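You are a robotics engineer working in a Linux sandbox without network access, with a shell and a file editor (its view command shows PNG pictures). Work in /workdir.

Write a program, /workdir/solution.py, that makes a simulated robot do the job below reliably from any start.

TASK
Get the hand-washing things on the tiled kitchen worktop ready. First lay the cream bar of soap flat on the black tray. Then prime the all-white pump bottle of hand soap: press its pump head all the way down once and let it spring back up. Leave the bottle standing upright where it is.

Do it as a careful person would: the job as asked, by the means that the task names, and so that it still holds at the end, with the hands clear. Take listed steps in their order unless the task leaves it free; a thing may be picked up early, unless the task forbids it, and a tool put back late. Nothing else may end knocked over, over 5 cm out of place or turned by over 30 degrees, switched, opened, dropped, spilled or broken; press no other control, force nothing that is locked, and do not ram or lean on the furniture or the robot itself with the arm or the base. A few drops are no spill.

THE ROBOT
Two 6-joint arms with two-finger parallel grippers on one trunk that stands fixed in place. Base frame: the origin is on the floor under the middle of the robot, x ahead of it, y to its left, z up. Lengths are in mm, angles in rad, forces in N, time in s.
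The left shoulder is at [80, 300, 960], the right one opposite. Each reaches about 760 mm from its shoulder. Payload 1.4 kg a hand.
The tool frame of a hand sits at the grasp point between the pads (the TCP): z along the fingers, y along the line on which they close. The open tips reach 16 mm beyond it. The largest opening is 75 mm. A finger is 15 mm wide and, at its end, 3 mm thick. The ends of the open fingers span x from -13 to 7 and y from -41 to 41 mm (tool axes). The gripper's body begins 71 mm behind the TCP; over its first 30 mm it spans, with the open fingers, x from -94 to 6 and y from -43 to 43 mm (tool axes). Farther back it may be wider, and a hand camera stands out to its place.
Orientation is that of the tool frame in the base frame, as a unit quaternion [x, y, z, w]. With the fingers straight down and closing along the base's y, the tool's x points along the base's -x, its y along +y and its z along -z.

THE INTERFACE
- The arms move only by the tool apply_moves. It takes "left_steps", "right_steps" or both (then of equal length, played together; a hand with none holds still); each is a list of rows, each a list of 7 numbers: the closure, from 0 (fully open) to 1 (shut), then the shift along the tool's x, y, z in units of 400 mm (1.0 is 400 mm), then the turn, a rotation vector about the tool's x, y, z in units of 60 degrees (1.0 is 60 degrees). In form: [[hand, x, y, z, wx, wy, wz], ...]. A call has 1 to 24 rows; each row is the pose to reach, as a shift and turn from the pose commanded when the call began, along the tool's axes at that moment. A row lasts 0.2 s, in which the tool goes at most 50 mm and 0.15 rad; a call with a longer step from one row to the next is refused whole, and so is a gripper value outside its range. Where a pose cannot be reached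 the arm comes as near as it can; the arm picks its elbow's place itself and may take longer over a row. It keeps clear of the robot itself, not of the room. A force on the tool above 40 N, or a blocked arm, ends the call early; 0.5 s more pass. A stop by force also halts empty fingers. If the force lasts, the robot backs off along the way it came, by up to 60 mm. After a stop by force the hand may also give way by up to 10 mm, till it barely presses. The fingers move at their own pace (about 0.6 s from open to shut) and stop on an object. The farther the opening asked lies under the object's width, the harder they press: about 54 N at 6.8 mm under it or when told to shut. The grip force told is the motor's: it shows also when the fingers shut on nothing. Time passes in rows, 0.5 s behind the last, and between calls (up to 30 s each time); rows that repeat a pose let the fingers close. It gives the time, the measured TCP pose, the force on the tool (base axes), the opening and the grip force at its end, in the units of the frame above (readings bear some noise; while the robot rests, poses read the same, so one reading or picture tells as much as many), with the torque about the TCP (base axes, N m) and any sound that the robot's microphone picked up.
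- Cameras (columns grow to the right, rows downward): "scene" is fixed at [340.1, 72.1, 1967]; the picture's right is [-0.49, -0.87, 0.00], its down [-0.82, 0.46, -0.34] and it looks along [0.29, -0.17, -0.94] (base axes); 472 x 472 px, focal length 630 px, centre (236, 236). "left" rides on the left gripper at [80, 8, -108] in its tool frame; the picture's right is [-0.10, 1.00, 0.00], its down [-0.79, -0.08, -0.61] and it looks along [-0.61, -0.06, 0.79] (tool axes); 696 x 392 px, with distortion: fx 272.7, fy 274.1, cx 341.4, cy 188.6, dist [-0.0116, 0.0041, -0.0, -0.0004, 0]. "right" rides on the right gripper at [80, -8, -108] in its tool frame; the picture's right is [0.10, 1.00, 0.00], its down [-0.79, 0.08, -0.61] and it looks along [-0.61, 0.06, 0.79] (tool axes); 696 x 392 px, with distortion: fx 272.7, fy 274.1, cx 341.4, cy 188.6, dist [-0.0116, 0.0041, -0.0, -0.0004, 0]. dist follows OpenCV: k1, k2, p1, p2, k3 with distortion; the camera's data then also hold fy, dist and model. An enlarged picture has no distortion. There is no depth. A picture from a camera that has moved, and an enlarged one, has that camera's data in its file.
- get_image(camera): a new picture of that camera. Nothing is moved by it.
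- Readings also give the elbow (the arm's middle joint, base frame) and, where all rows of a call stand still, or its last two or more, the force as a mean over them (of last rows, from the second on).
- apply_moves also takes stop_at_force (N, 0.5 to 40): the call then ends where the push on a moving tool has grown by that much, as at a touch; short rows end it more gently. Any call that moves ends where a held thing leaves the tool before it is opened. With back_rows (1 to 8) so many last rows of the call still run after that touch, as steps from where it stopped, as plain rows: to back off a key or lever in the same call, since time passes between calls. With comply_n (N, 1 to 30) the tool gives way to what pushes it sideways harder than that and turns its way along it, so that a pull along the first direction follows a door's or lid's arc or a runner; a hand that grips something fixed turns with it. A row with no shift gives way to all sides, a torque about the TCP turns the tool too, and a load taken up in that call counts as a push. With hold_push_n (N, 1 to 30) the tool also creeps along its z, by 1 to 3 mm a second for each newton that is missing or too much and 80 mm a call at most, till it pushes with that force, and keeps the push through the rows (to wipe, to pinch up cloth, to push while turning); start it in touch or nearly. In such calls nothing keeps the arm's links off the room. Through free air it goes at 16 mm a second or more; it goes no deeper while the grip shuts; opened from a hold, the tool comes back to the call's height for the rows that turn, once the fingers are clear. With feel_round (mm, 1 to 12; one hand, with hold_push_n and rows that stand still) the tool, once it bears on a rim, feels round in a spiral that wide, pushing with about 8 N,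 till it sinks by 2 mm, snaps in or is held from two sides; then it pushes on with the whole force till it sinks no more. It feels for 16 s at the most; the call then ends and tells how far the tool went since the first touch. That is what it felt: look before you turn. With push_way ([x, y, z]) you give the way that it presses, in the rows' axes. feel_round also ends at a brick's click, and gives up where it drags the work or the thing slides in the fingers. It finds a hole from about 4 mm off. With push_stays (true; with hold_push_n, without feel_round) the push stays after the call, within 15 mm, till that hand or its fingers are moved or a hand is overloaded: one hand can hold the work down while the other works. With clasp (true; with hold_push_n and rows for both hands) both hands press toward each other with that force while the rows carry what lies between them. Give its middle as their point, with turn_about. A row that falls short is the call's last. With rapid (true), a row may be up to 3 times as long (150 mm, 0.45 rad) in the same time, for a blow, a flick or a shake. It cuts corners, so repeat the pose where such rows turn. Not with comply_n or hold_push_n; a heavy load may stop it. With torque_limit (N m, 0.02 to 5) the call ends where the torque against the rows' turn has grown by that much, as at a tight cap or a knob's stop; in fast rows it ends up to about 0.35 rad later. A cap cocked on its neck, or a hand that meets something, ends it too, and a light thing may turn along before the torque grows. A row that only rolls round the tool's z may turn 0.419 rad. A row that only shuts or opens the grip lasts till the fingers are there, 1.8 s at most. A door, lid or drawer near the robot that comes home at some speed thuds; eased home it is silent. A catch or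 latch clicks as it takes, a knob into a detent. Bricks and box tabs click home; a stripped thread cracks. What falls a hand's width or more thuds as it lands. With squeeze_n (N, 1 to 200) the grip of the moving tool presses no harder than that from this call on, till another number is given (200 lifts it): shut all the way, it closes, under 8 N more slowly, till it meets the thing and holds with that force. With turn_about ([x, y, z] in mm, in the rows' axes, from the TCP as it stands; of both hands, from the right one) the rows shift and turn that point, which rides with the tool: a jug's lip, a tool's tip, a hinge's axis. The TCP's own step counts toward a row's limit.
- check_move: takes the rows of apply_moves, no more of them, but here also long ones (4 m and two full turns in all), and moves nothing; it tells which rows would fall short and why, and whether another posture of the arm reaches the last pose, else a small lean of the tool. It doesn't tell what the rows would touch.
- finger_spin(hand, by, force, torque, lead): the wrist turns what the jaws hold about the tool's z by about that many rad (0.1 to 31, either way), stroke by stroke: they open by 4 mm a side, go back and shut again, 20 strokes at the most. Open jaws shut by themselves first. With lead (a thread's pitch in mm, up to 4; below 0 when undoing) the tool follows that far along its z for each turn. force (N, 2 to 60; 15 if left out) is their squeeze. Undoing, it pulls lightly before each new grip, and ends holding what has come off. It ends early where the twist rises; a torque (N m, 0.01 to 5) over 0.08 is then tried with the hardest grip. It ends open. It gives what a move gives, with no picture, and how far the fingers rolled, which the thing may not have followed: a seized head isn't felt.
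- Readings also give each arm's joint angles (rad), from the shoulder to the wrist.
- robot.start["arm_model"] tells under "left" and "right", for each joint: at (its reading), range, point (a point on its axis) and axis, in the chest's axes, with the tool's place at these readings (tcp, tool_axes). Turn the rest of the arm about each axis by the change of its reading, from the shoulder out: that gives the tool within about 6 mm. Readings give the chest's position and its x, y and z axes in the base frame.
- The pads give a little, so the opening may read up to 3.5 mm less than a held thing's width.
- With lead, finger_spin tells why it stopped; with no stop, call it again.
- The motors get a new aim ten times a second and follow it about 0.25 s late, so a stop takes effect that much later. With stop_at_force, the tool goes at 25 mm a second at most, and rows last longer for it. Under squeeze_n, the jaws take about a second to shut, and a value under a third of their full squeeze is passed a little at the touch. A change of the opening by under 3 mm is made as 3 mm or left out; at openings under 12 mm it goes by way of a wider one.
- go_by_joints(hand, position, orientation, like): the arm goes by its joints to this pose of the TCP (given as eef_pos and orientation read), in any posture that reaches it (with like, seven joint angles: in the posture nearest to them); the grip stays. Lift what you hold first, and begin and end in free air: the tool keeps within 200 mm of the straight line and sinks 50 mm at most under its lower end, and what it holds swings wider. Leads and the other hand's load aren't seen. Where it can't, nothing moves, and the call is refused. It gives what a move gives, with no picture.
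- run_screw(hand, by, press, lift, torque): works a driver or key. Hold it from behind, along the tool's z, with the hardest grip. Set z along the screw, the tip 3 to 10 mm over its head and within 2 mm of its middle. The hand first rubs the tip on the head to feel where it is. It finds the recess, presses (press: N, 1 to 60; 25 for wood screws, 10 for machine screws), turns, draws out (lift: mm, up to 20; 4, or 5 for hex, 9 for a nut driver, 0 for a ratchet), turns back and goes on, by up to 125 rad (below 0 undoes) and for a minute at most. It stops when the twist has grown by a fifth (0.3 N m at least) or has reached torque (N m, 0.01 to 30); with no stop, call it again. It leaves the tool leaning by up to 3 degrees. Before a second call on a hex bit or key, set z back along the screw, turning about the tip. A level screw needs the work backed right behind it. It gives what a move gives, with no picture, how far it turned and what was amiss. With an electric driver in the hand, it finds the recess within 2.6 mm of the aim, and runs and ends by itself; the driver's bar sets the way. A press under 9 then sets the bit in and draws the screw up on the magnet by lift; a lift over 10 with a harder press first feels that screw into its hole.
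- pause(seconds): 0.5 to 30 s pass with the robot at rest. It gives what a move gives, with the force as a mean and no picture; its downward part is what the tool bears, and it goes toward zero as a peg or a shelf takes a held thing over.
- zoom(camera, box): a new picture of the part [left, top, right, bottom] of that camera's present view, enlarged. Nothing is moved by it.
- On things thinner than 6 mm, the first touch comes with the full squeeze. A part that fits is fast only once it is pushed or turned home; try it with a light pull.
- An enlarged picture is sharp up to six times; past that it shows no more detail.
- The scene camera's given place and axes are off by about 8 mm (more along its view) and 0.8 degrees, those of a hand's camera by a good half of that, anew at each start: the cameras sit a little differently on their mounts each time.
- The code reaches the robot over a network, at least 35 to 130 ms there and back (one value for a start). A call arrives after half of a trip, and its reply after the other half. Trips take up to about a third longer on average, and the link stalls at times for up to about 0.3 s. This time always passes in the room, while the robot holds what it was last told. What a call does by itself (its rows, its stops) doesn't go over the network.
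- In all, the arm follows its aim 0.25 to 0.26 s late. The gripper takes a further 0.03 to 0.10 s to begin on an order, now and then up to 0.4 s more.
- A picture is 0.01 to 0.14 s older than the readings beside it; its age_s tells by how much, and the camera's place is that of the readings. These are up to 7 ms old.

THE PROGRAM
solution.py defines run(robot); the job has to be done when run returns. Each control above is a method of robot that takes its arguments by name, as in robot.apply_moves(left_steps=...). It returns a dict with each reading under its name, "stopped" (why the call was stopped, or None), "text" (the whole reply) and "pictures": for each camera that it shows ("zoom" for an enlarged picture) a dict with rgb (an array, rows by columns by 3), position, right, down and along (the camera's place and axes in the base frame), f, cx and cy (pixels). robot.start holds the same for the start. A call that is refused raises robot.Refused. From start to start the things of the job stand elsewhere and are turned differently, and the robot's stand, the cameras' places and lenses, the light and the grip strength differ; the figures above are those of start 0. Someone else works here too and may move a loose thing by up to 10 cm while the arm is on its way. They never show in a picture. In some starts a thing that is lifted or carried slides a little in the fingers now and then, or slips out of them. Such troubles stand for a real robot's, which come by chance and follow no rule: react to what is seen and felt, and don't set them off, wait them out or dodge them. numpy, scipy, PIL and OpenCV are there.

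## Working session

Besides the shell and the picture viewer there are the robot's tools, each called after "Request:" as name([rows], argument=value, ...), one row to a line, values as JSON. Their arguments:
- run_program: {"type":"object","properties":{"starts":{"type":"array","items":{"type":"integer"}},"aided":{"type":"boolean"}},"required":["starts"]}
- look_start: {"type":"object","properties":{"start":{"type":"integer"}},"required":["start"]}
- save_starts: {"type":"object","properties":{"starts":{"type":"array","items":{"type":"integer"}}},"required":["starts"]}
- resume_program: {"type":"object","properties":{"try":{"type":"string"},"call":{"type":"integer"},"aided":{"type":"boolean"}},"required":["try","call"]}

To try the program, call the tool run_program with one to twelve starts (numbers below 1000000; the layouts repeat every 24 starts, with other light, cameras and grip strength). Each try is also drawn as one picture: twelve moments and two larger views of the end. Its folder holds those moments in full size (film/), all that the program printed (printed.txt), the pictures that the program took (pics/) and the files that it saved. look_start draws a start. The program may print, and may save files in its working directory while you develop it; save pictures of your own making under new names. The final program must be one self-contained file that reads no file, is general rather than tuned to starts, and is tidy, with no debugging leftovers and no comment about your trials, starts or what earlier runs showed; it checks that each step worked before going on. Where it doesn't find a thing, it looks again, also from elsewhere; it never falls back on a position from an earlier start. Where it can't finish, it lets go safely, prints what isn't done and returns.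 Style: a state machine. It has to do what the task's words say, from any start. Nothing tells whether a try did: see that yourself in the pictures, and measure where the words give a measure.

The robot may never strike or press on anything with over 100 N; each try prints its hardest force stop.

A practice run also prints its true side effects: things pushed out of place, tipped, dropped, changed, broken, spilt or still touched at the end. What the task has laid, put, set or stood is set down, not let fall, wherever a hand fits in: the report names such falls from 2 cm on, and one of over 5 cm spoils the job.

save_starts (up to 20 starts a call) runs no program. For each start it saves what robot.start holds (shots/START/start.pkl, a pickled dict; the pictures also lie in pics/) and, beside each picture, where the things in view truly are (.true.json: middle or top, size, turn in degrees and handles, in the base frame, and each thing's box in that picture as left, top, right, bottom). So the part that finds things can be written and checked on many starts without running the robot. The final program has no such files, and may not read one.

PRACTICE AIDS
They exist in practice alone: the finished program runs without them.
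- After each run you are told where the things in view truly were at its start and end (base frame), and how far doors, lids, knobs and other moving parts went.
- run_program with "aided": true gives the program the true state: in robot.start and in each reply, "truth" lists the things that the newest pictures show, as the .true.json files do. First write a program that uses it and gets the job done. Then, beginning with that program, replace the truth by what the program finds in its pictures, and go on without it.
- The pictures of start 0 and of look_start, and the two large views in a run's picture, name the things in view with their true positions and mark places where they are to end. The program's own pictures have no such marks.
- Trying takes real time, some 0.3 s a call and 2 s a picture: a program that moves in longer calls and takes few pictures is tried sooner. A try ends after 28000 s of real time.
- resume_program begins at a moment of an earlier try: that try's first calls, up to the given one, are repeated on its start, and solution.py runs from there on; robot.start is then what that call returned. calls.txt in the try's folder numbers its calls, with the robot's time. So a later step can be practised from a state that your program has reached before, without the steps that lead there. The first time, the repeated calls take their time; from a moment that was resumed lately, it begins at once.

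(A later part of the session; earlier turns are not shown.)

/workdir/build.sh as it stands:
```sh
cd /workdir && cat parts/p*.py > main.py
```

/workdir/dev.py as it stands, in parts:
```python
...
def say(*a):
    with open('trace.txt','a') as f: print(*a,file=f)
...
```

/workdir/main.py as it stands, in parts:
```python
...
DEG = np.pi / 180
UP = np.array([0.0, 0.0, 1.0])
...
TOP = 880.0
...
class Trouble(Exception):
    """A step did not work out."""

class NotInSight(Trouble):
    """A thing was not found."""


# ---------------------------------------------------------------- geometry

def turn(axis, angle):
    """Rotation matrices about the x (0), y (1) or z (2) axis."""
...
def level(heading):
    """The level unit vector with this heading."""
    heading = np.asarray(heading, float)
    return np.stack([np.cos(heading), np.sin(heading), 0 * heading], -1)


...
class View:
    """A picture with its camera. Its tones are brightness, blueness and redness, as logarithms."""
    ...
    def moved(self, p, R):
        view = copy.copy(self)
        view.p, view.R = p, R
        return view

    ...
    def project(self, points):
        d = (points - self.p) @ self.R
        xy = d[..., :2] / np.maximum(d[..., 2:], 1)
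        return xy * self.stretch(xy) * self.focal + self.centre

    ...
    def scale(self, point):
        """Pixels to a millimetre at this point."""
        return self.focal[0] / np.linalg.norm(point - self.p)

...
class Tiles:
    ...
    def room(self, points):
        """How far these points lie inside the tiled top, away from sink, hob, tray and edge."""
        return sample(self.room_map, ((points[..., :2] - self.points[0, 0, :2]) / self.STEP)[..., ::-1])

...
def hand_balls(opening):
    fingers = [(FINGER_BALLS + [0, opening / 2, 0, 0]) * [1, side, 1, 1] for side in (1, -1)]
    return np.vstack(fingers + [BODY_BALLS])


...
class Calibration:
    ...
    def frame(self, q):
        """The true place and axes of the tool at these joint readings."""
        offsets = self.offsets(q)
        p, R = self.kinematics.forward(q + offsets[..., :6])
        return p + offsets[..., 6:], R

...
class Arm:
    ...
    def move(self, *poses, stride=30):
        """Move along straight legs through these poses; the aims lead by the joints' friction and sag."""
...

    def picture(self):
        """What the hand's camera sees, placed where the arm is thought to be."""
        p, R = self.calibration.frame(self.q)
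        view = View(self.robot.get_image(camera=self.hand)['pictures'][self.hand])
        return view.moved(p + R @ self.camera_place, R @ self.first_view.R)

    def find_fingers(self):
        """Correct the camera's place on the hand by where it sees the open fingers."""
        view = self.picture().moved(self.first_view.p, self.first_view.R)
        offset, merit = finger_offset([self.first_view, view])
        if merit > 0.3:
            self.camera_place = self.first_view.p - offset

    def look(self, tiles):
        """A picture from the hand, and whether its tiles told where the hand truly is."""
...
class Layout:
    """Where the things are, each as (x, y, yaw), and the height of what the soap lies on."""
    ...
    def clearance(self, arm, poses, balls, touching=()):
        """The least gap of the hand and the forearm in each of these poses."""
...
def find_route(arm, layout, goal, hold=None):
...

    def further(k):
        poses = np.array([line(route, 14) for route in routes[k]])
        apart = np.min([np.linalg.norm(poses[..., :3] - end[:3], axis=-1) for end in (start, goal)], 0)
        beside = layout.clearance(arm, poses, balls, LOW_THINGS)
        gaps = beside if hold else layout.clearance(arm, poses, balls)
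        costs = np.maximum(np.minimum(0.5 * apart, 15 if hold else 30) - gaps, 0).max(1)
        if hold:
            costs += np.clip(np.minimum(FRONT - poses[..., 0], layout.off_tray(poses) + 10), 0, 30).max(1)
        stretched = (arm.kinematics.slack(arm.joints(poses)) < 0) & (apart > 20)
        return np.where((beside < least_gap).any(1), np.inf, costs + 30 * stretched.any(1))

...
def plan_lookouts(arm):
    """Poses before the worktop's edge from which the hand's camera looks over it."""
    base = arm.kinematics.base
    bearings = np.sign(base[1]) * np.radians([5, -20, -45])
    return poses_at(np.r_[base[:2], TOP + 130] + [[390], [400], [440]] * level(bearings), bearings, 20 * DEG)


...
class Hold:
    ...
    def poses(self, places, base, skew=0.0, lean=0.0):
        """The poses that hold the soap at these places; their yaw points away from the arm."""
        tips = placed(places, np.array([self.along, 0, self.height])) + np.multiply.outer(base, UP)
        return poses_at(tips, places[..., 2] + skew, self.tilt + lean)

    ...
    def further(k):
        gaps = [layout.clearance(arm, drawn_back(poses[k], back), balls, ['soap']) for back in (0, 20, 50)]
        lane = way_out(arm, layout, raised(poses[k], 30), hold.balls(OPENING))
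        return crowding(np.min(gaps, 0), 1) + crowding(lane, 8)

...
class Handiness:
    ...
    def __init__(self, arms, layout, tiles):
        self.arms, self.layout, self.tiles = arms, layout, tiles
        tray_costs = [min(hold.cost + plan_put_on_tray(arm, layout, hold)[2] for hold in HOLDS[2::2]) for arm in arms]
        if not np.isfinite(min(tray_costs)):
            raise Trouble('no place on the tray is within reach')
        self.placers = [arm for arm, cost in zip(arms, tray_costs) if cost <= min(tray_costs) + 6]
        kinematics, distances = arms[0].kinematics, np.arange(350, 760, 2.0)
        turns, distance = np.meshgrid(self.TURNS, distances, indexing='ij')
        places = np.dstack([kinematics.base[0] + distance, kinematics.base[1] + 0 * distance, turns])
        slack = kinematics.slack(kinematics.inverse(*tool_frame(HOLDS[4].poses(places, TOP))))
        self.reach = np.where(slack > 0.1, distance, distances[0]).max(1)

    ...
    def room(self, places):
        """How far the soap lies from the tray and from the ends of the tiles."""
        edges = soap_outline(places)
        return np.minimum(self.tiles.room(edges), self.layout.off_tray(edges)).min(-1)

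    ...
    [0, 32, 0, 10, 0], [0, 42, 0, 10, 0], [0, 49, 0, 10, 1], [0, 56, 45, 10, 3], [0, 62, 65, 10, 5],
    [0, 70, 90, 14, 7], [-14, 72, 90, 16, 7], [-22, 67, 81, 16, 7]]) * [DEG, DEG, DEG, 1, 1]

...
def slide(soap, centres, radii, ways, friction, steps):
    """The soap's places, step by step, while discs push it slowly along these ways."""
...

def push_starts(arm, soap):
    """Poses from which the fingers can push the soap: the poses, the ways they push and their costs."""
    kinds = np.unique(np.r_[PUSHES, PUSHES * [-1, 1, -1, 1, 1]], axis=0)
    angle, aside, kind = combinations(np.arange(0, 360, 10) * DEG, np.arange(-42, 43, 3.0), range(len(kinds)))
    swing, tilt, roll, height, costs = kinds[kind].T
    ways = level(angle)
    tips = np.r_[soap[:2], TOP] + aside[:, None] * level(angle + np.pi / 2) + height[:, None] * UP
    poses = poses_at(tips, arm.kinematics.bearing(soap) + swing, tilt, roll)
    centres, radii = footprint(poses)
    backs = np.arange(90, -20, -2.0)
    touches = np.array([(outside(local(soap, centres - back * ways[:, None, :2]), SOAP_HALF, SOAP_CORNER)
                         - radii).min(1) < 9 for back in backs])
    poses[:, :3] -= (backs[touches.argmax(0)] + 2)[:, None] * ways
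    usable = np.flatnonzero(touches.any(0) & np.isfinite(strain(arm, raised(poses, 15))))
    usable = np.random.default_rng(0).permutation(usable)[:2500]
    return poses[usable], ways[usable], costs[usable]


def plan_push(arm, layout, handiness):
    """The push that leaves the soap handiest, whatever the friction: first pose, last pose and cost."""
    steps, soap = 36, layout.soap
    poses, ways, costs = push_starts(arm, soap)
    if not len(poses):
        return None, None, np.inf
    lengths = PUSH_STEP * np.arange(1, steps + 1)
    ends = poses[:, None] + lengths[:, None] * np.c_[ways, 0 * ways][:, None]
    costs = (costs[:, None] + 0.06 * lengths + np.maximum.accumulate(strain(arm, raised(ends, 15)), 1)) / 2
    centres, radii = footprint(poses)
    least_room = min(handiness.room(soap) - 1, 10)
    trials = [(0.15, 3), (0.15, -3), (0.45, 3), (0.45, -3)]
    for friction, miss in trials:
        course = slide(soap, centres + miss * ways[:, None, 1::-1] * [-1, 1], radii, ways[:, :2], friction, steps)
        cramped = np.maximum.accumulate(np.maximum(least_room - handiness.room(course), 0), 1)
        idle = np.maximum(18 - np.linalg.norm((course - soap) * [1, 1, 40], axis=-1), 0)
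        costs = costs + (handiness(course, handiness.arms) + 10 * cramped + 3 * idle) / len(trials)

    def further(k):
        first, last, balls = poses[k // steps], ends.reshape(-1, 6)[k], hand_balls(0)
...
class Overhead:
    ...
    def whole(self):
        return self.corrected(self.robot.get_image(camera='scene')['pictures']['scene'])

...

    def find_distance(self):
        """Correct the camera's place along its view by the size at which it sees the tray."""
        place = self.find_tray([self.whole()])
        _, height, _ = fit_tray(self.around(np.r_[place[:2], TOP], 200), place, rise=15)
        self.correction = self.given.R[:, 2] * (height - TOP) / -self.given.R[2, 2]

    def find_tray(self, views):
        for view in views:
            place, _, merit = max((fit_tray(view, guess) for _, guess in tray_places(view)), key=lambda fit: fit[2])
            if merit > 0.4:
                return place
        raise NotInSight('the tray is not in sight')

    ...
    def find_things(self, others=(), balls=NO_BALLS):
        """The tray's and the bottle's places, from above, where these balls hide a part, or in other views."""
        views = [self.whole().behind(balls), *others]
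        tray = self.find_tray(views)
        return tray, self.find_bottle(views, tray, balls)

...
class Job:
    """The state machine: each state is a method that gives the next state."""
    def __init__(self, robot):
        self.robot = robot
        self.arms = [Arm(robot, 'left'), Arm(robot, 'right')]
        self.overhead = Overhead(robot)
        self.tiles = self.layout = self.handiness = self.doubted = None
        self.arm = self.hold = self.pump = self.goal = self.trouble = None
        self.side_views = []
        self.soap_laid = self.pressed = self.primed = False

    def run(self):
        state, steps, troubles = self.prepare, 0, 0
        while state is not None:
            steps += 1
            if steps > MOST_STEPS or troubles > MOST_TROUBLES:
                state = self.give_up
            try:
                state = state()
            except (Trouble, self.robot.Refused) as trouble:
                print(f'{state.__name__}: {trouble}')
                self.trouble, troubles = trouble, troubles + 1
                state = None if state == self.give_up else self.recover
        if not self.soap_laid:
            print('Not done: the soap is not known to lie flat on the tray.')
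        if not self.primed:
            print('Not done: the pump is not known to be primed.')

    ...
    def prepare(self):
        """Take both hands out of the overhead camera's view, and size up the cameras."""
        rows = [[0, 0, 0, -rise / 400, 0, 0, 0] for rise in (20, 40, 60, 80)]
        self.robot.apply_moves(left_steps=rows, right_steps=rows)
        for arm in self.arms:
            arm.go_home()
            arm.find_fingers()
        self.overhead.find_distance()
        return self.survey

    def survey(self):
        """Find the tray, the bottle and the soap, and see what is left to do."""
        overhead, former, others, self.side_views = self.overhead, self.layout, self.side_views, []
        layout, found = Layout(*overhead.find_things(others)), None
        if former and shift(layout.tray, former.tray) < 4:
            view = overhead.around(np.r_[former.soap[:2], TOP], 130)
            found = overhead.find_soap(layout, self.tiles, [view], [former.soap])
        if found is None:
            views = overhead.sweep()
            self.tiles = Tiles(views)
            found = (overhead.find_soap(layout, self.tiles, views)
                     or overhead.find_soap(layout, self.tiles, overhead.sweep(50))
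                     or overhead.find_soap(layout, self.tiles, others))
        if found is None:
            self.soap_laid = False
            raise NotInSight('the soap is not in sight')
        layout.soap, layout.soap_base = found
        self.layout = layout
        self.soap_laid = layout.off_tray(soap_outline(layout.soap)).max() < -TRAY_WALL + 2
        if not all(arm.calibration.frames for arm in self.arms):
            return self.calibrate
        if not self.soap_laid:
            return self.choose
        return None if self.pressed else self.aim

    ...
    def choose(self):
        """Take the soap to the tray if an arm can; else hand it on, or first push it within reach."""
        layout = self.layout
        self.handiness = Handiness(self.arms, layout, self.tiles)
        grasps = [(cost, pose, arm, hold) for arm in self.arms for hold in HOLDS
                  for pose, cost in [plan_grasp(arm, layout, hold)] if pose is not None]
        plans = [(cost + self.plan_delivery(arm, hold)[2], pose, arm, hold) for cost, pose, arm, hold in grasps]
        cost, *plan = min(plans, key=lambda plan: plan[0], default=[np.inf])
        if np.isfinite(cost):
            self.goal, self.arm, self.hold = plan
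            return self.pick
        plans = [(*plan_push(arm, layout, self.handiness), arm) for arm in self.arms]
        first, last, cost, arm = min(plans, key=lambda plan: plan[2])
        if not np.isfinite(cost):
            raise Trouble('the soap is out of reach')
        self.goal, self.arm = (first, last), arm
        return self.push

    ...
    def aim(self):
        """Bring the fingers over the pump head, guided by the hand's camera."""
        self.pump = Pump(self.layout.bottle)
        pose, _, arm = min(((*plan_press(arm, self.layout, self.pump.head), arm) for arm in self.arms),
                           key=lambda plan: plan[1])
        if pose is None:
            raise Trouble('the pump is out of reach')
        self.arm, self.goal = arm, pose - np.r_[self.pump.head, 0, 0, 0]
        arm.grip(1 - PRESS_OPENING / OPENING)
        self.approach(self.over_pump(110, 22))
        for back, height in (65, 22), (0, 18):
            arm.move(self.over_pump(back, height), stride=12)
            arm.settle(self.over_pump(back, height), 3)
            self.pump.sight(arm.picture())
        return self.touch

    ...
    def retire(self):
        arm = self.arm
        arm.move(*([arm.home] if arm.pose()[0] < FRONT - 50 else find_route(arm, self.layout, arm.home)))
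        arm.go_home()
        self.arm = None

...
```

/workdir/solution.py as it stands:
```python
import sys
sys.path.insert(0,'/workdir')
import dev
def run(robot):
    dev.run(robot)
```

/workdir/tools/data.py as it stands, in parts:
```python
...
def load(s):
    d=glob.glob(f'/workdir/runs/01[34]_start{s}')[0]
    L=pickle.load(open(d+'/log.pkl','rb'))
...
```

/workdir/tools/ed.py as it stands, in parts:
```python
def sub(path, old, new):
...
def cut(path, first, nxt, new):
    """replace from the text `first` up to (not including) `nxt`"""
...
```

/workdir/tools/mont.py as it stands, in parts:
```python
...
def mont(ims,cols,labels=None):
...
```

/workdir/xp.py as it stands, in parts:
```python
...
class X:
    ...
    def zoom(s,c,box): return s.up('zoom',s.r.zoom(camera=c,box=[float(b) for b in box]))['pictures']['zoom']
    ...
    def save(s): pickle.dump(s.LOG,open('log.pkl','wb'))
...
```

```bash
cd /workdir && cat parts/p2*.py parts/p3*.py
```

```text
# ---------------------------------------------------------------- pictures

NO_BALLS = np.zeros((0, 4))


def blur(image, sigma):
    return cv2.GaussianBlur(image, (0, 0), sigma)


def detail(image, seen, fine, coarse):
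    """What a plan shows between two sizes of grain, where it is seen."""
    weight = seen.astype(np.float32)
    a, b = (blur(image * weight, size) / np.maximum(blur(weight, size), 1e-3) for size in (fine, coarse))
    return (a - b) * weight


def sample(image, uv):
    """The image's values at these pixel places."""
    flat = np.reshape(uv, (-1, 2)).astype(np.float32)
    maps = np.resize(flat, (-(-len(flat) // 256), 256, 2))
    values = cv2.remap(image, maps, None, cv2.INTER_LINEAR, borderMode=cv2.BORDER_REPLICATE)
    return values.reshape((-1,) + image.shape[2:])[:len(flat)].reshape(uv.shape[:-1] + image.shape[2:])


class View:
    """A picture with its camera. Its tones are brightness, blueness and redness, as logarithms."""

    def __init__(self, picture):
        r, g, b = np.moveaxis(np.log(picture['rgb'].astype(np.float32) + 12), -1, 0)
        self.tones = np.dstack([(r + g) / 2, b - (r + g) / 2, r - g])
        self.size = np.array(r.shape[::-1])
        self.p = np.array(picture['position'], float)
        self.R = Rotation.from_matrix(np.c_[picture['right'], picture['down'], picture['along']]).as_matrix()
        self.focal = np.array([picture['f'], picture.get('fy', picture['f'])])
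        self.centre = np.array([picture['cx'], picture['cy']]) - 0.5
        self.k1, self.k2 = picture.get('dist', (0, 0))[:2]
        self.hidden = None

    def moved(self, p, R):
        view = copy.copy(self)
        view.p, view.R = p, R
        return view

    def behind(self, balls):
        """The view without what these balls (x, y, z, radius) hide."""
        view = copy.copy(self)
        view.hidden = np.zeros(self.tones.shape[:2], np.float32)
        depths = (balls[:, :3] - self.p) @ self.R[:, 2]
        for (u, v), radius, depth in zip(self.project(balls[:, :3]), balls[:, 3], depths):
            if depth > radius:
                cv2.circle(view.hidden, (round(u), round(v)), round(self.focal[0] * radius / depth), 1, -1)
        return view

    def stretch(self, xy):
        r2 = np.minimum((xy ** 2).sum(-1, keepdims=True), 4)
        return 1 + self.k1 * r2 + self.k2 * r2 ** 2

    def project(self, points):
        d = (points - self.p) @ self.R
        xy = d[..., :2] / np.maximum(d[..., 2:], 1)
        return xy * self.stretch(xy) * self.focal + self.centre

    def ray(self, uv):
        xy = (uv - self.centre) / self.focal
        xy = xy / self.stretch(xy)
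        return np.concatenate([xy, np.ones_like(xy[..., :1])], -1) @ self.R.T

    def shows(self, uv):
        inside = ((uv > 1) & (uv < self.size - 2)).all(-1)
        return inside if self.hidden is None else inside & (sample(self.hidden, uv) == 0)

    def scale(self, point):
        """Pixels to a millimetre at this point."""
        return self.focal[0] / np.linalg.norm(point - self.p)

    def plan(self, points):
        """The tones at these points, and which of them are in view."""
        uv = self.project(points)
        return sample(self.tones, uv), self.shows(uv)


def ground(step, z):
    """A grid over the part of the worktop that matters."""
    x, y = np.meshgrid(np.arange(420, 1080, step), np.arange(-560, 440, step), indexing='ij')
    return np.dstack([x, y, np.full(x.shape, z)])


def stencil(half, corner, yaw, step, grow=0.0):
    """The cells of a plan that a rounded rectangle covers, grown by some millimetres."""
    n = int((np.hypot(*half) + 30) / step)
    cells = np.dstack(np.meshgrid(*2 * [np.arange(-n, n + 1) * step], indexing='ij'))
    return (outside(local([0, 0, yaw], cells), half, corner) < grow).astype(np.float32)


def mean_under(image, mask):
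    return cv2.filter2D(image, -1, mask / mask.sum(), borderType=cv2.BORDER_REPLICATE)


def peaks(scores, points, yaws, count, apart):
    """The best (score, place) pairs in plans of scores, one plan for each yaw."""
    best, which = np.max(scores, 0), np.argmax(scores, 0)
    best[(points[..., 0] < FRONT) | (points[..., 0] > BACK)] = -np.inf
    places = []
    for _ in range(count):
        cell = np.unravel_index(best.argmax(), best.shape)
        places.append((best[cell], np.r_[points[cell][:2], yaws[which[cell]]]))
        best[np.linalg.norm(points - points[cell], axis=-1) < apart] = -np.inf
    return places


# ---------------------------------------------------------------- finding things

def block(half, corner, low, high, bevel):
    """The corner points of an upright block with rounded edges."""
    rings = []
    for angle in np.radians([0, 45, 90]):
        inset, rise = bevel * (1 - np.cos(angle)), bevel * (1 - np.sin(angle))
        rings += [outline(half - inset, max(corner - inset, 0), z) for z in (low + rise, high - rise)]
    return np.concatenate(rings)


def drum(radius, low, high):
    return np.concatenate([outline(np.full(2, radius), radius, z, steps=6) for z in (low, high)])


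SOAP_SHAPE = [block(SOAP_HALF, SOAP_CORNER, 0, SOAP_HEIGHT, 9)]
TRAY_SHAPE = [outline(TRAY_HALF - 0.8, TRAY_CORNER, TRAY_RIM - TOP - 2)]
BOTTLE_SHAPE = [block(BOTTLE_HALF, 7, 0, BOTTLE_HEIGHT, 5), drum(PUMP_RADIUS, PUMP_HEIGHT - 11, PUMP_HEIGHT),
                drum(13.5, BOTTLE_HEIGHT + 10, BOTTLE_HEIGHT + 24)]
NEAR_BOTTLE_SHAPE = [block(BOTTLE_HALF, 7, BOTTLE_HEIGHT - 45, BOTTLE_HEIGHT + 3, 7), *BOTTLE_SHAPE[1:],
                     drum(4, BOTTLE_HEIGHT, PUMP_HEIGHT - 5), drum(4, 0, SPOUT - 7)[:, ::-1] + (PUMP_HEIGHT - 5) * UP]


def shares(shape):
    """How many points stand for the outline of each part: more for the larger ones."""
    sizes = np.array([np.linalg.norm(np.ptp(part, axis=0)) for part in shape])
    return np.round((64 + 32 * len(shape)) * sizes / sizes.sum()).astype(int)


def silhouette(view, shape, place, base):
    """Pixels along the outline of a thing made of convex parts, and their outward normals."""
    hulls = []
    for part in shape:
        corners = view.project(placed(place, part) + base * UP).astype(np.float32)
        corners = cv2.convexHull(corners, clockwise=False)[:, 0]
        sides = np.roll(corners, -1, 0) - corners
        lengths = np.linalg.norm(sides, axis=1) + 1e-6
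        hulls.append((corners, sides, lengths, sides[:, ::-1] * [1, -1] / lengths[:, None]))
    points, normals = [], []
    for hull, count in zip(hulls, shares(shape)):
        corners, sides, lengths, outward = hull
        ends = np.cumsum(lengths)
        along = (np.arange(count) + 0.5) / count * ends[-1]
        k = np.searchsorted(ends, along)
        uv = corners[k] + sides[k] * (1 - (ends[k] - along) / lengths[k])[:, None]
        seen = view.shows(uv)
        for other in hulls:
            if other is not hull:
                seen &= ((uv[:, None] - other[0]) * other[3]).sum(-1).max(1) > 0
        points.append(uv[seen])
        normals.append(outward[k][seen])
    return np.concatenate(points), np.concatenate(normals)


def share_in_sight(view, shape, place, base):
    """How much of a thing's outline the view would show."""
    return len(silhouette(view, shape, place, base)[0]) / shares(shape).sum()


def fit_outline(view, shape, guess, merit, spread, offsets=([0], [0], [0], [0]), gaps=(3.5, 1.2)):
    """The place and base height at which the outline has most merit, and that merit.

    The search begins at the guess (x, y, yaw, base height) with all combinations of the offsets.
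    merit(deep, inner, outer) judges the tones across the outline, at a coarse and then at a fine gap.
    """
    spread = np.array(spread, float)
    free = np.flatnonzero(spread)
    scale = view.scale(guess[[0, 1, 3]])
    states = list(guess + np.transpose(combinations(*offsets)))
    for gap, keep, share in zip(gaps, (3, 1), (1.0, 0.3)):
        gap = max(gap * scale, 1.3)
        tones = blur(view.tones, gap / 1.5)

        def loss(step, start):
            state = start.copy()
            state[free] += step * spread[free] * share
            uv, normals = silhouette(view, shape, state[:3], state[3])
            if len(uv) < 20:
                return 0.0
            return -np.mean(merit(*sample(tones, uv + np.multiply.outer([-gap - 3.5 * scale, -gap, gap], normals))))

        simplex = np.vstack([np.zeros(len(free)), np.eye(len(free))])
        fits = []
        for state in sorted(states, key=lambda s: loss(simplex[0], s))[:keep]:
            found = minimize(loss, simplex[0], (state,), 'Nelder-Mead',
                             options=dict(initial_simplex=simplex, xatol=0.06, fatol=1))
            state[free] += found.x * spread[free] * share
            fits.append((found.fun, state))
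        least, state = min(fits, key=lambda fit: fit[0])
        states = [state]
    return state[:3], state[3], -least


def contrast(inner, outer):
    """How clearly two sets of tones differ, from 0 to 1."""
    return np.tanh(np.linalg.norm((inner - outer) * [5, 10, 10], axis=-1))


def tray_places(view):
    """Likely places of the tray: a dark rectangle with a bright surround."""
    points = ground(4.0, TRAY_RIM)
    tones, seen = view.plan(points)
    dark = np.where(seen, tones[..., 0] < np.percentile(tones[seen, 0], 85) - 0.85, 0.5).astype(np.float32)
    yaws = np.arange(0, 180, 4) * DEG
    scores = []
    for yaw in yaws:
        core, inner, outer = (stencil(TRAY_HALF, TRAY_CORNER, yaw, 4.0, grow) for grow in (-25, 0, 20))
        scores.append(mean_under(dark, core) + mean_under(dark, inner - core) - 2 * mean_under(dark, outer - inner))
    return peaks(scores, points, yaws, 2, 80)


def fit_tray(view, guess, rise=0):
    """The tray's place near the guess, the height it seems to stand at, and a merit."""
    def merit(deep, inner, outer):
        return np.tanh((outer - inner)[:, 0])

    return fit_outline(view, TRAY_SHAPE, np.r_[guess, TOP], merit, (5, 5, 0.04, rise))


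def tile_tones(view):
    """The usual brightness of the tiles, their usual blueness and that of the white ones."""
    tones = view.tones[::4, ::4].reshape(-1, 3)
    tones = tones[tones[:, 0] > np.percentile(tones[:, 0], 92) - 0.3]
    return np.median(tones[:, 0]), np.median(tones[:, 1]), np.percentile(tones[:, 1], 95)


def soap_places(view):
    """Likely places of the soap: a bright, even patch, as yellow as most tiles and with a darker edge."""
    bright, usual, _ = tile_tones(view)
    points = ground(2.0, TOP + SOAP_HEIGHT - 5)
    rows, columns = np.nonzero(view.shows(view.project(points)))
    points = points[rows.min():rows.max() + 1, columns.min():columns.max() + 1]
    tones, seen = view.plan(points)
    tones = blur(tones, 0.8)
    yaws = np.arange(0, 180, 15) * DEG
    scores = []
    for yaw in yaws:
        core, whole = (stencil(SOAP_HALF, SOAP_CORNER, yaw, 2.0, grow) for grow in (-4, 2))
        mean = mean_under(tones, core)
        spread = np.sqrt(np.maximum(mean_under(tones ** 2, core) - mean ** 2, 0))
        shade = np.minimum(mean[..., 0] - mean_under(tones[..., 0], whole - core), 0.17)
        odd = np.maximum(np.abs(mean[..., 1] - usual + 0.02) - 0.08, 0) + np.maximum(bright - 0.1 - mean[..., 0], 0) / 2
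        scores.append(0.2 * (shade - odd - mean_under(1 - seen.astype(np.float32), core)) - spread @ [0.1, 1, 0.5])
    return peaks(scores, points, yaws, 2, 50)


def fit_soap(view, guess, base, shift=5.0):
    """The soap's place near the guess, and a merit: a smooth top that darkens toward a clear outline."""
    def merit(deep, inner, outer):
        shade = (deep - inner) @ [1, 1, 0]
        uneven = (3 * np.maximum(shade - 0.55, 0)) ** 2 + ((inner[:, 1] - np.median(inner[:, 1])) / 0.2) ** 2
        return 0.4 * contrast(inner, outer) + 0.6 * np.tanh(10 * shade) - np.tanh(uneven)

    offsets = np.outer([shift, shift, 0.15], [-1, 0, 1])
    place, _, merit = fit_outline(view, SOAP_SHAPE, np.r_[guess, base], merit, (5, 5, 0.1, 0), (*offsets, [0]))
    top = np.dstack(np.broadcast_arrays(np.arange(-29.0, 30)[:, None], np.arange(-16, 17), base + SOAP_HEIGHT - 2))
    tones, seen = view.plan(placed(place, top))
    return place, merit - 25 * np.abs(detail(tones[..., 1], seen, 1.2, 4)).sum() / max(seen.sum(), 1)


def bottle_places(view, tray):
    """Likely places of the bottle: a white upright block, looked for on the tray first."""
    bright, _, white = tile_tones(view)
    tones = blur(view.tones, 0.8)
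    whiteness = np.exp(-(np.minimum(tones[..., 1] - white + 0.03, 0) / 0.09) ** 2) * (tones[..., 0] > bright - 0.8)
    points = ground(5.0, TRAY_FLOOR)
    ring = level(np.arange(10) * np.pi / 5)
    heights = np.linspace(0, BOTTLE_HEIGHT, 6)[:, None, None] * UP

    def white_at(offsets):
        uv = view.project(points[:, :, None] + offsets.reshape(-1, 3))
        return (sample(whiteness.astype(np.float32), uv) * view.shows(uv)).mean(-1)

    on_tray = outside(local(tray, points), TRAY_HALF, TRAY_CORNER) < -25
    score = white_at(heights + 20 * ring) - 0.6 * white_at(heights + 48 * ring) + 0.3 * on_tray
    return peaks([score], points, [0.0], 5, 60)


def fit_bottle(view, guess):
    """The bottle's place near the guess, and a merit: whiter or brighter than what lies behind."""
    def merit(deep, inner, outer):
        return np.tanh(np.maximum((inner - outer) @ [1, 4, 0], 0))

    offsets = [-6, 0, 6], [-6, 0, 6], np.arange(0, 90, 15) * DEG, [0]
    place, _, merit = fit_outline(view, BOTTLE_SHAPE, np.r_[guess, TRAY_FLOOR], merit, (5, 5, 0.1, 0), offsets)
    return place, merit


def fit_pump(view, head, yaw):
    """The middle of the pump head's top as a hand's camera sees it near the given point, and a merit.

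    The spout points across one of the sides of the bottle, which is turned by yaw.
    """
    scale, turns, sizes = view.scale(head), np.arange(4) * np.pi / 2, [1]
    for gap, reach in (2.0, 21), (1.2, 5), (0.8, 2):
        steps = np.arange(-reach, reach + 0.1, 0.6 * gap)
        tones, shifts = blur(view.tones, scale * gap / 2), np.transpose(combinations(steps, steps))
        trials = []
        for spout, size in itertools.product(yaw + turns, sizes):
            point = view.p + (head - view.p) / size
            uv, normals = silhouette(view, NEAR_BOTTLE_SHAPE, np.r_[point[:2], spout], point[2] - PUMP_HEIGHT)
            if len(uv) < 40:
                return head, 0.0
            uv = uv + scale * shifts[:, None]
            inner, outer = (sample(tones, uv + side * scale * gap * normals) for side in (-1, 1))
            odd = inner - np.median(inner, -2, keepdims=True)
            odd[..., 0] = np.minimum(odd[..., 0] + 0.5, 0) / 2
            merits = ((contrast(inner, outer) - np.tanh((odd ** 2).sum(-1) / 0.15 ** 2)) * view.shows(uv)).mean(1)
            merits -= (shifts ** 2).sum(1) / 60 ** 2
            trials.append((merits.max(), spout, point, shifts[merits.argmax()]))
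        merit, yaw, point, shift = max(trials, key=lambda trial: trial[0])
        ray = view.ray(view.project(point) + scale * shift)
        head = view.p + ray * np.linalg.norm(point - view.p) / np.linalg.norm(ray)
        turns, sizes = np.array([-0.07, 0, 0.07]), [0.96, 1, 1.04]
    return head, merit


class Tiles:
    """The worktop's tile pattern as seen from above; it tells where a hand's camera truly is."""
    STEP = 1.5
    PATCH = 15

    def __init__(self, views):
        self.points = ground(self.STEP, TOP)
        self.pattern = np.zeros(self.points.shape[:2], np.float32)
        self.seen = np.zeros(self.pattern.shape, bool)
        tiled = np.zeros(self.pattern.shape, np.uint8)
        for view in views:
            tones, seen = view.plan(self.points)
            bright, usual, _ = tile_tones(view)
            self.pattern[seen] = self.grain(tones, seen)[seen]
            tiled[seen] = ((tones[..., 0] > bright - 0.5) & (tones[..., 2] < 0.25))[seen]
            self.seen |= seen
        tiled = cv2.morphologyEx(tiled, cv2.MORPH_CLOSE, np.ones((9, 9), np.uint8))
        self.tiled = cv2.morphologyEx(tiled, cv2.MORPH_OPEN, np.ones((15, 15), np.uint8))
        self.room_map = cv2.distanceTransform(self.tiled, cv2.DIST_L2, 5) * self.STEP

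    def grain(self, tones, seen):
        return detail(tones[..., 1], seen, 1.5 / self.STEP, 10 / self.STEP)

    def room(self, points):
        """How far these points lie inside the tiled top, away from sink, hob, tray and edge."""
        return sample(self.room_map, ((points[..., :2] - self.points[0, 0, :2]) / self.STEP)[..., ::-1])

    def in_sight(self, view, points):
        """Which points of the worktop a hand's camera sees from near and steeply enough."""
        d = points - view.p
        near = np.hypot(d[..., 0], d[..., 1]) < min(330, 5.5 * (view.p[2] - TOP))
        return near & (d @ view.R[:, 2] > 20) & view.shows(view.project(points))

    def matches(self, view, search):
        """Where patches of the picture fall on the worktop, and where they are in the pattern."""
        half, n = self.PATCH, int(search / self.STEP)
        seen = self.in_sight(view, self.points)
        grain = self.grain(view.plan(self.points)[0], seen)
        whole = cv2.blur(seen.astype(np.float32), (2 * half + 1,) * 2, borderType=cv2.BORDER_CONSTANT) > 0.9
        pattern = np.pad(self.pattern, n)
        pairs = []
        for i, j in np.argwhere(whole[::11, ::11]) * 11:
            patch = grain[i - half:i + half + 1, j - half:j + half + 1]
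            if patch.shape != (2 * half + 1,) * 2 or patch.std() < 0.008:
                continue
            area = pattern[i - half:i + half + 1 + 2 * n, j - half:j + half + 1 + 2 * n]
            likeness = cv2.matchTemplate(area, patch, cv2.TM_CCOEFF_NORMED)
            a, b = np.unravel_index(likeness.argmax(), likeness.shape)
            if likeness[a, b] > 0.55 and 0 < a < 2 * n and 0 < b < 2 * n:
                before, peak, after = np.transpose([likeness[a - 1:a + 2, b], likeness[a, b - 1:b + 2]])
                shift = np.array([a, b]) - n + 0.5 * (before - after) / np.minimum(before - 2 * peak + after, -1e-6)
                pairs.append((self.points[i, j], self.points[i, j] + np.r_[shift * self.STEP, 0]))
        return np.reshape(pairs, (-1, 2, 3)).transpose(1, 0, 2)

    @staticmethod
    def resect(view, expected, seen_at, truly_at, tolerance):
        """The view moved so that most patches fall on their places, and how many of them do."""
        rays = (seen_at - view.p) @ view.R
        rng = np.random.default_rng(0)

        def misses(p, R):
            d = rays @ R.T
            return (p + d * (TOP - p[2]) / np.minimum(d[:, 2:], -1e-3) - truly_at)[:, :2]

        agree, pose = np.zeros(len(rays), bool), None
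        for _ in range(250 if len(rays) >= 6 else 0):
            k = rng.choice(len(rays), 3, replace=False)
            _, turns, shifts = cv2.solveP3P(truly_at[k] - view.p, rays[k, :2] / rays[k, 2:], np.eye(3), None,
                                            cv2.SOLVEPNP_AP3P)
            for r, t in zip(turns, shifts):
                R = cv2.Rodrigues(r)[0].T
                p = view.p - R @ t.ravel()
                if np.linalg.norm(p - expected.p) < 70 and np.trace(R.T @ expected.R) > 1 + 2 * np.cos(13 * DEG):
                    near = np.linalg.norm(misses(p, R), axis=1) < tolerance
                    if near.sum() > agree.sum():
                        agree, pose = near, (p, R)
        if agree.sum() < 6:
            return view, 0

        def nudged(v):
            return pose[0] + v[:3], matrix(v[3:] / 150) @ pose[1]

        best = least_squares(lambda v: misses(*nudged(v))[agree].ravel(), np.zeros(6), loss='soft_l1',
                             f_scale=tolerance / 4)
        return view.moved(*nudged(best.x)), agree.sum()

    def locate(self, expected):
        """The view from where it was truly taken, or None if too few tiles are known again."""
        for pitch, rise in (0, 0), (4, 0), (-4, 0), (0, -15), (0, 15), (4, -15), (-4, 15), (8, 0), (-8, 0):
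            view = expected.moved(expected.p + rise * UP, expected.R @ turn(0, pitch * DEG))
            for search, tolerance in (50, 5), (14, 3), (6, 1.5):
                seen_at, truly_at = self.matches(view, search)
                view, count = self.resect(view, expected, seen_at, truly_at, tolerance)
                if not count:
                    break
            if count >= max(20, 0.5 * len(seen_at)):
                return view
        return None


FINGER_EDGE = np.array([[7, 45.7, -18.7], [7, 42.4, -4.7], [7, 39.5, 12.5], [5, 38.8, 16], [1, 37.2, 15.7],
                        [-9.5, 37.4, 10.3], [-29, 37.8, -12.7]])


def finger_offset(views):
    """How far the open fingers seem to lie from their place, in views given in the tool frame."""
    steps = np.r_[np.arange(0.1, 2, 0.15), np.arange(2.25, 4, 0.3), np.arange(4.2, 6, 0.12)]
    edge, ahead = (np.transpose([np.interp(steps + lead, range(len(FINGER_EDGE)), c) for c in FINGER_EDGE.T])
                   for lead in (0, 0.02))
    edge, ahead = (np.stack([points, points * [1, -1, 1]]) for points in (edge, ahead))
    along = views[0].project(ahead) - views[0].project(edge)
    normals = along[..., ::-1] * [1, -1] / np.linalg.norm(along, axis=-1, keepdims=True)
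    tones = [blur(view.tones, 0.8) for view in views]

    def merit(offsets, gap):
        uv = views[0].project(edge + offsets[..., None, None, :])
        return np.mean([contrast(sample(t, uv - gap * normals) / 3, sample(t, uv + gap * normals) / 3).mean((-1, -2))
                        for t in tones], 0)

    across = np.arange(-14, 14.1, 1.0)
    offsets = np.transpose(combinations(across, across, np.arange(-15, 16, 3.0))) @ views[0].R.T
    best = offsets[merit(offsets, 1.8).argmax()]
    found = minimize(lambda offset: -merit(offset, 1.0), best, method='Nelder-Mead',
                     options=dict(initial_simplex=best + np.eye(4, 3), xatol=0.1, fatol=1))
    return found.x, -found.fun
```

```bash
cd /workdir/tools && python3 - <<'E'
from ed import *
sub(5,"""    [0, 70, 90, 14, 7], [-14, 72, 90, 16, 7], [-22, 67, 81, 16, 7]]) * [DEG, DEG, DEG, 1, 1]""",
"""    [0, 70, 90, 14, 7], [-7, 72, 90, 16, 7], [-14, 72, 90, 16, 7], [-14, 68, 80, 16, 7], [-21, 67, 80, 16, 7],
    [-21, 66, 78, 14, 7], [-24, 67, 82, 15, 7]]) * [DEG, DEG, DEG, 1, 1]""")
sub(5,'''def push_starts(arm, soap):
    """Poses from which the fingers can push the soap: the poses, the ways they push and their costs."""
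    kinds =''','''def push_starts(arm, layout):
    """Poses from which the fingers can push the soap: the poses, the ways they push and their costs."""
    soap, kinds = layout.soap,''')
sub(5,"""    usable = np.random.default_rng(0).permutation(usable)[:2500]
""","""    usable = np.random.default_rng(0).permutation(usable)[:5000]
    usable = usable[layout.clearance(arm, poses[usable], hand_balls(0), ['bottle']) >= 0][:2500]
""")
sub(5,"poses, ways, costs = push_starts(arm, soap)","poses, ways, costs = push_starts(arm, layout)")
cut(5,"    trials = [(0.15, 3)","    def further(k):\n        first, last, balls",
"""    trials, outcomes = [(0.15, 3), (0.15, -3), (0.45, 3), (0.45, -3)], []
    for friction, miss in trials:
        course = slide(soap, centres + miss * ways[:, None, 1::-1] * [-1, 1], radii, ways[:, :2], friction, steps)
        cramped = np.maximum.accumulate(np.maximum(least_room - handiness.room(course), 0), 1)
        idle = np.maximum(18 - np.linalg.norm((course - soap) * [1, 1, 40], axis=-1), 0)
        outcomes.append(handiness(course, handiness.arms) + 10 * cramped + 3 * idle)
    outcomes = np.mean(outcomes, 0)
    costs = np.where(outcomes < max(handiness(soap, handiness.arms) + 12, 50), costs + outcomes, np.inf)

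""")
E
cd .. && sh build.sh && cd tools && time python3 pushtest.py "[(9,0),(9,1),(9,2),(9,3),(14,0),(14,1),(8,0),(8,1)]"
```

```text
9/0 mu0.2 (775/86 765/40) r67:90(761/72 785/26) r68:45(762/70 801/25) l72:33(766/70 815/25) l72:33(765/75 800/30) l72:36(763/82 787/36) r68:39(765/71 803/26) l72:39(769/65 818/21) l72:30(774/67 835/23) l72:33(779/66 852/24) l72:39(786/58 871/16) l72:36(796/49 893/7) l72:36(809/63 894/22)| no push 102s
9/1 mu0.4 (775/86 765/40) r67:90(742/55 779/8) r72:108(710/1 797/-46) l70:105(684/4 716/-47) grasp 8.1 l 30s
9/2 mu0.2 (775/86 765/40) r67:90(733/51 775/4) r68:108(695/-0 795/-47) l70:108(674/3 717/-48) grasp 4.9 l 30s
9/3 mu0.2 (775/86 765/40) r67:90(739/55 778/9) r68:108(708/4 797/-42) l70:108(694/10 728/-40) r68:108(649/19 735/-32) grasp 2.7 l 37s
14/0 mu0.3 (730/84 815/39) l70:69(719/-83 769/50) l62:69(716/72 804/26) l68:66(701/58 833/13) l66:108(671/38 760/-11) l56:108(622/5 785/-44) grasp 0.5 l 35s
14/1 mu0.4 (730/84 815/39) l70:69(717/-80 765/52) l62:30(718/-84 780/49) l68:102(702/71 827/26) l62:105(672/69 738/19) l68:108(613/21 734/-31) grasp 0.5 l 37s
8/0 mu0.3 (721/-84 851/52) l70:108(701/-77 771/55) l70:108(671/-37 696/-89) r62:87(607/-40 680/85) grasp 1.6 l 23s
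8/1 mu0.2 (721/-84 851/52) l70:108(698/-77 772/55) l70:108(669/-45 689/83) r62:93(606/-24 687/-79) grasp 0.5 l 23s
real	2m47.009s
user	5m9.960s
sys	0m14.054s
```

```bash
cd /workdir/tools && python3 - <<'E'
from ed import *
sub(5,"handiness(soap, handiness.arms) + 12, 50)","handiness(soap, handiness.arms) + 6, 50)")
sub(4,'''    def picture(self):
        """What the hand's camera sees, placed where the arm is thought to be."""
        p, R = self.calibration.frame(self.q)
        view = View(self.robot.get_image(camera=self.hand)['pictures'][self.hand])
        return view.moved(p + R @ self.camera_place, R @ self.first_view.R)
''','''    def picture(self, box=None):
        """What the hand's camera sees, or a part of it enlarged, placed where the arm is thought to be."""
        if box is None:
            view = View(self.robot.get_image(camera=self.hand)['pictures'][self.hand])
        else:
            view = View(self.robot.zoom(camera=self.hand, box=box)['pictures']['zoom'])
        p, R = self.calibration.frame(self.q)
        return view.moved(p + R @ self.camera_place, R @ self.first_view.R)
''')
sub(6,"self.correction = self.given.R[:, 2] * (height - TOP) / -self.given.R[2, 2]","self.correction += self.given.R[:, 2] * (height - TOP) / -self.given.R[2, 2]")
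sub(6,'''            arm.find_fingers()
        self.overhead.find_distance()
''','''            arm.find_fingers()
''')
sub(6,'''"""Take both hands out of the overhead camera's view, and size up the cameras."""''','''"""Take both hands out of the overhead camera's view, and size up their own cameras."""''')
sub(6,'''        layout, found = Layout(*overhead.find_things(others)), None
''','''        if former is None:
            overhead.find_distance(others)
        layout, found = Layout(*overhead.find_things(others)), None
''')
sub(6,'''    def find_distance(self):''','''    def find_distance(self, others):''')
sub(6,"place = self.find_tray([self.whole()])","place = self.find_tray([self.whole(), *others])")
sub(6,"self.handiness = self.doubted = None","self.handiness = None")
sub(6,'''        if not np.isfinite(cost):
            raise Trouble('the soap is out of reach')
''','''        if not np.isfinite(cost):
            raise OutOfReach('the soap is out of reach')
''')
sub(1,'''class NotInSight(Trouble):
    """A thing was not found."""
''','''class NotInSight(Trouble):
    """A thing was not found."""


class OutOfReach(Trouble):
    """No arm can get at a thing."""
''')
sub(5,"raise Trouble('no place on the tray is within reach')","raise OutOfReach('no place on the tray is within reach')")
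sub(6,"raise Trouble('the pump is out of reach')","raise OutOfReach('the pump is out of reach')")
sub(6,"self.trouble, troubles = trouble, troubles + 1","self.trouble, troubles = trouble, troubles + (4 if isinstance(trouble, OutOfReach) else 1)")
E
cd .. && sh build.sh && cat > exp_look.py <<'E'
import sys
sys.path.insert(0,'/workdir')
import dev, main, pickle
from main import *
def exp(robot):
    J=Job(robot); J.prepare(); J.survey()
    out=[]
    for arm in J.arms:
        J.arm=arm
        for pose in plan_lookouts(arm):
            arm.move(pose)
            view,ok=arm.look(J.tiles)
            a=robot.get_image(camera=arm.hand)['pictures'][arm.hand]
            b=robot.zoom(camera=arm.hand,box=[100,0,400,170])['pictures']['zoom']
            main.say({k:(v if k!='rgb' else v.shape) for k,v in a.items()},{k:(v if k!='rgb' else v.shape) for k,v in b.items()})
            out.append((arm.hand,pose,view,ok))
        J.retire()
    pickle.dump((out,J.layout),open('look.pkl','wb'))
def run(robot):
    dev.run(robot,exp)
E
cp exp_look.py solution.py
```

```text
(no output)
```

Request:
run_program(starts=[3], aided=true)

```text
start 3: the program ran to its end; ended at 37 s after 44 calls; force stops 0; side effects: none; picture: runs/040_start3/film.png
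truly, at the start (base frame, mm): bar of soap middle [633.0, 73.0, 892.0], turned 159.0 degrees; tea tray top [655.0, -214.0, 885.0], turned -99.0 degrees; hand soap pump middle [648.0, -255.0, 1050.0], slid to -0.0 (shut 0.0, open 13.0); left burner knob middle [507.0, -430.0, 780.0], turned to 0.0 degrees (shut 0.0, open 150.0); rear burner knob middle [507.0, -430.0, 700.0], turned to -0.0 degrees (shut 0.0, open 150.0); hand soap bottle middle [647.0, -263.0, 957.0], turned 171.0 degrees; lacquer tray middle [655.0, -214.0, 889.0], turned -99.0 degrees; chopstick drawer middle [702.0, -61.0, 767.0], slid to 0.0 (shut 0.0, open 400.0); right sink cupboard door middle [523.0, 448.0, 505.0], turned to 0.0 degrees (shut 0.0, open 100.0); fish grill drawer middle [602.0, -655.0, 704.0], slid to 0.0 (shut 0.0, open 320.0)
truly, at the end (base frame, mm): bar of soap middle [633.0, 73.0, 892.0], turned 159.0 degrees; tea tray top [655.0, -214.0, 885.0], turned -99.0 degrees; hand soap pump middle [648.0, -255.0, 1050.0], slid to -0.0 (shut 0.0, open 13.0); left burner knob middle [507.0, -430.0, 780.0], turned to 0.0 degrees (shut 0.0, open 150.0); hand soap bottle middle [647.0, -263.0, 957.0], turned 171.0 degrees; lacquer tray middle [655.0, -214.0, 889.0], turned -99.0 degrees; rear burner knob middle [507.0, -430.0, 700.0], turned to -0.0 degrees (shut 0.0, open 150.0)
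truly, parts that move: hand soap pump slides from 0 (shut) to 13 (open) mm: -0 at the start, -0 to -0 on the way, -0 at the end; left burner knob turns from 0 (shut) to 150 (open) degrees: 0 at the start, 0 to 0 on the way, 0 at the end; rear burner knob turns from 0 (shut) to 150 (open) degrees: -0 at the start, -0 to -0 on the way, -0 at the end; chopstick drawer slides from 0 (shut) to 400 (open) mm: 0 at the start, 0 to 0 on the way, 0 at the end; right sink cupboard door turns from 0 (shut) to 100 (open) degrees: 0 at the start, 0 to 0 on the way, 0 at the end; fish grill drawer slides from 0 (shut) to 320 (open) mm: 0 at the start, 0 to 0 on the way, 0 at the end
```

```bash
cd /workdir && cut -c1-900 runs/040_start3/trace.txt | head -8; ls runs/040_start3/pics | tail -20; cat tools/mont.py
```

```text
> prepare 0  
> survey 5  
    16 found [627.4  67.6 158. ] 0.76 1.0
   soap [627.4  67.6 158. ] tray [ 648.3 -217.    80.9] bottle [ 642.2 -266.4   80.5] | true [633.  73. 892. 159.   0.] [ 655. -214.  889.  -99.    0.] [ 647. -263.  957.  171.    0.] 16s
   look 18 left True pose [ 455.5  332.1 1002.8   -4.4   18.9  -11.2] moved [  6.8  -1.3  -5.   -8.7  -0.9 -10.8] 1.6s
{'position': array([ 335. ,  332.3, 1098.5]), 'right': array([0., 1., 0.]), 'down': array([ 0.5, -0. ,  0.8]), 'along': array([ 0.8,  0. , -0.5]), 'f': 272.7, 'cx': 341.4, 'cy': 188.6, 'fy': 274.1, 'dist': array([-0.,  0., -0., -0.,  0.]), 'model': 'radial', 'age_s': 0.041, 'rgb': (392, 696, 3)} {'position': array([ 335. ,  332.3, 1098.5]), 'right': array([0., 1., 0.]), 'down': array([ 0.5, -0. ,  0.8]), 'along': array([ 0.8,  0. , -0.5]), 'f': 622.7, 'cx': 558.1, 'cy': 431.6, 'age_s': 0.018, 'rgb': (390, 696, 3)}
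   look 22 left True pose [ 433.9  159.5 1014.3  -20.8   19.2   -1.3] moved [-1.3 -3.2  6.1  0.6 -0.3  0. ] 1.4s
{'position': array([ 325.8,  207.5, 1103.1]), 'right': array([0.4, 0.9, 0.1]), 'down': array([ 0.4, -0.3,  0.8]), 'along': array([ 0.8, -0.3, -0.5]), 'f': 272.7, 'cx': 341.4, 'cy': 188.6, 'fy': 274.1, 'dist': array([-0.,  0., -0., -0.,  0.]), 'model': 'radial', 'age_s': 0.046, 'rgb': (392, 696, 3)} {'position': array([ 325.8,  207.5, 1103.1]), 'right': array([0.4, 0.9, 0.1]), 'down': array([ 0.4, -0.3,  0.8]), 'along': array([ 0.8, -0.3, -0.5]), 'f': 622.7, 'cx': 558.1, 'cy': 431.6, 'age_s': 0.023, 'rgb': (390, 696, 3)}
030_zoom.json
030_zoom.png
035_right.json
035_right.png
036_right.json
036_right.png
037_zoom.json
037_zoom.png
039_right.json
039_right.png
041_right.json
041_right.png
042_zoom.json
042_zoom.png
044_right.json
044_right.png
045_right.json
045_right.png
046_zoom.json
046_zoom.png
import pickle,sys,numpy as np,cv2
def mont(ims,cols,labels=None):
    h=max(i.shape[0] for i in ims); w=max(i.shape[1] for i in ims)
    rows=(len(ims)+cols-1)//cols
    M=np.zeros((rows*h,cols*w,3),np.uint8)
    for k,i in enumerate(ims):
        i=np.ascontiguousarray(i).copy()
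        if labels: cv2.putText(i,str(labels[k]),(4,18),0,0.6,(255,0,255),2)
        M[k//cols*h:k//cols*h+i.shape[0],k%cols*w:k%cols*w+i.shape[1]]=i
    return M
def save(n,rgb): cv2.imwrite(n,cv2.cvtColor(rgb,cv2.COLOR_RGB2BGR))
```

```bash
cd /workdir/tools && python3 - <<'E'
import sys,glob; sys.path.insert(0,'/workdir')
from main import *; from mont import *
out,L=pickle.load(open('/workdir/runs/040_start3/look.pkl','rb'))
ims=[];lab=[]
for hand,pose,view,ok in out:
    im=np.clip(np.exp(view.tones[...,0])-12,0,255).astype(np.uint8); im=np.dstack(3*[im]).copy()
    for x in (540,650,800):
        for y in range(-400,401,100):
            u,v=view.project(np.array([x,y,TOP])); cv2.circle(im,(int(u),int(v)),2,(255,0,0),-1)
    ims.append(im[::-1,::-1]); lab.append(f'{hand} {ok} {view.scale(np.r_[L.soap[:2],TOP]):.2f}')
    print(hand,np.round(view.project(np.r_[L.soap[:2],TOP])),[np.round(view.project(view.p*[1,1,0]+TOP*UP+d*level(pose[3]))).tolist() for d in (180,250,350,500)])
save('/workdir/view/a.png',mont(ims,2,lab))
E
```

```text
left [141. 163.] [[361.0, 105.0], [362.0, 152.0], [362.0, 196.0], [363.0, 236.0]]
left [335. 182.] [[349.0, 97.0], [352.0, 144.0], [355.0, 189.0], [358.0, 231.0]]
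left [549. 124.] [[344.0, 98.0], [348.0, 145.0], [351.0, 189.0], [355.0, 230.0]]
right [656. 180.] [[339.0, 92.0], [335.0, 140.0], [331.0, 184.0], [327.0, 224.0]]
right [420. 207.] [[331.0, 98.0], [327.0, 146.0], [323.0, 189.0], [320.0, 229.0]]
right [235. 178.] [[333.0, 100.0], [329.0, 147.0], [326.0, 191.0], [323.0, 232.0]]
```

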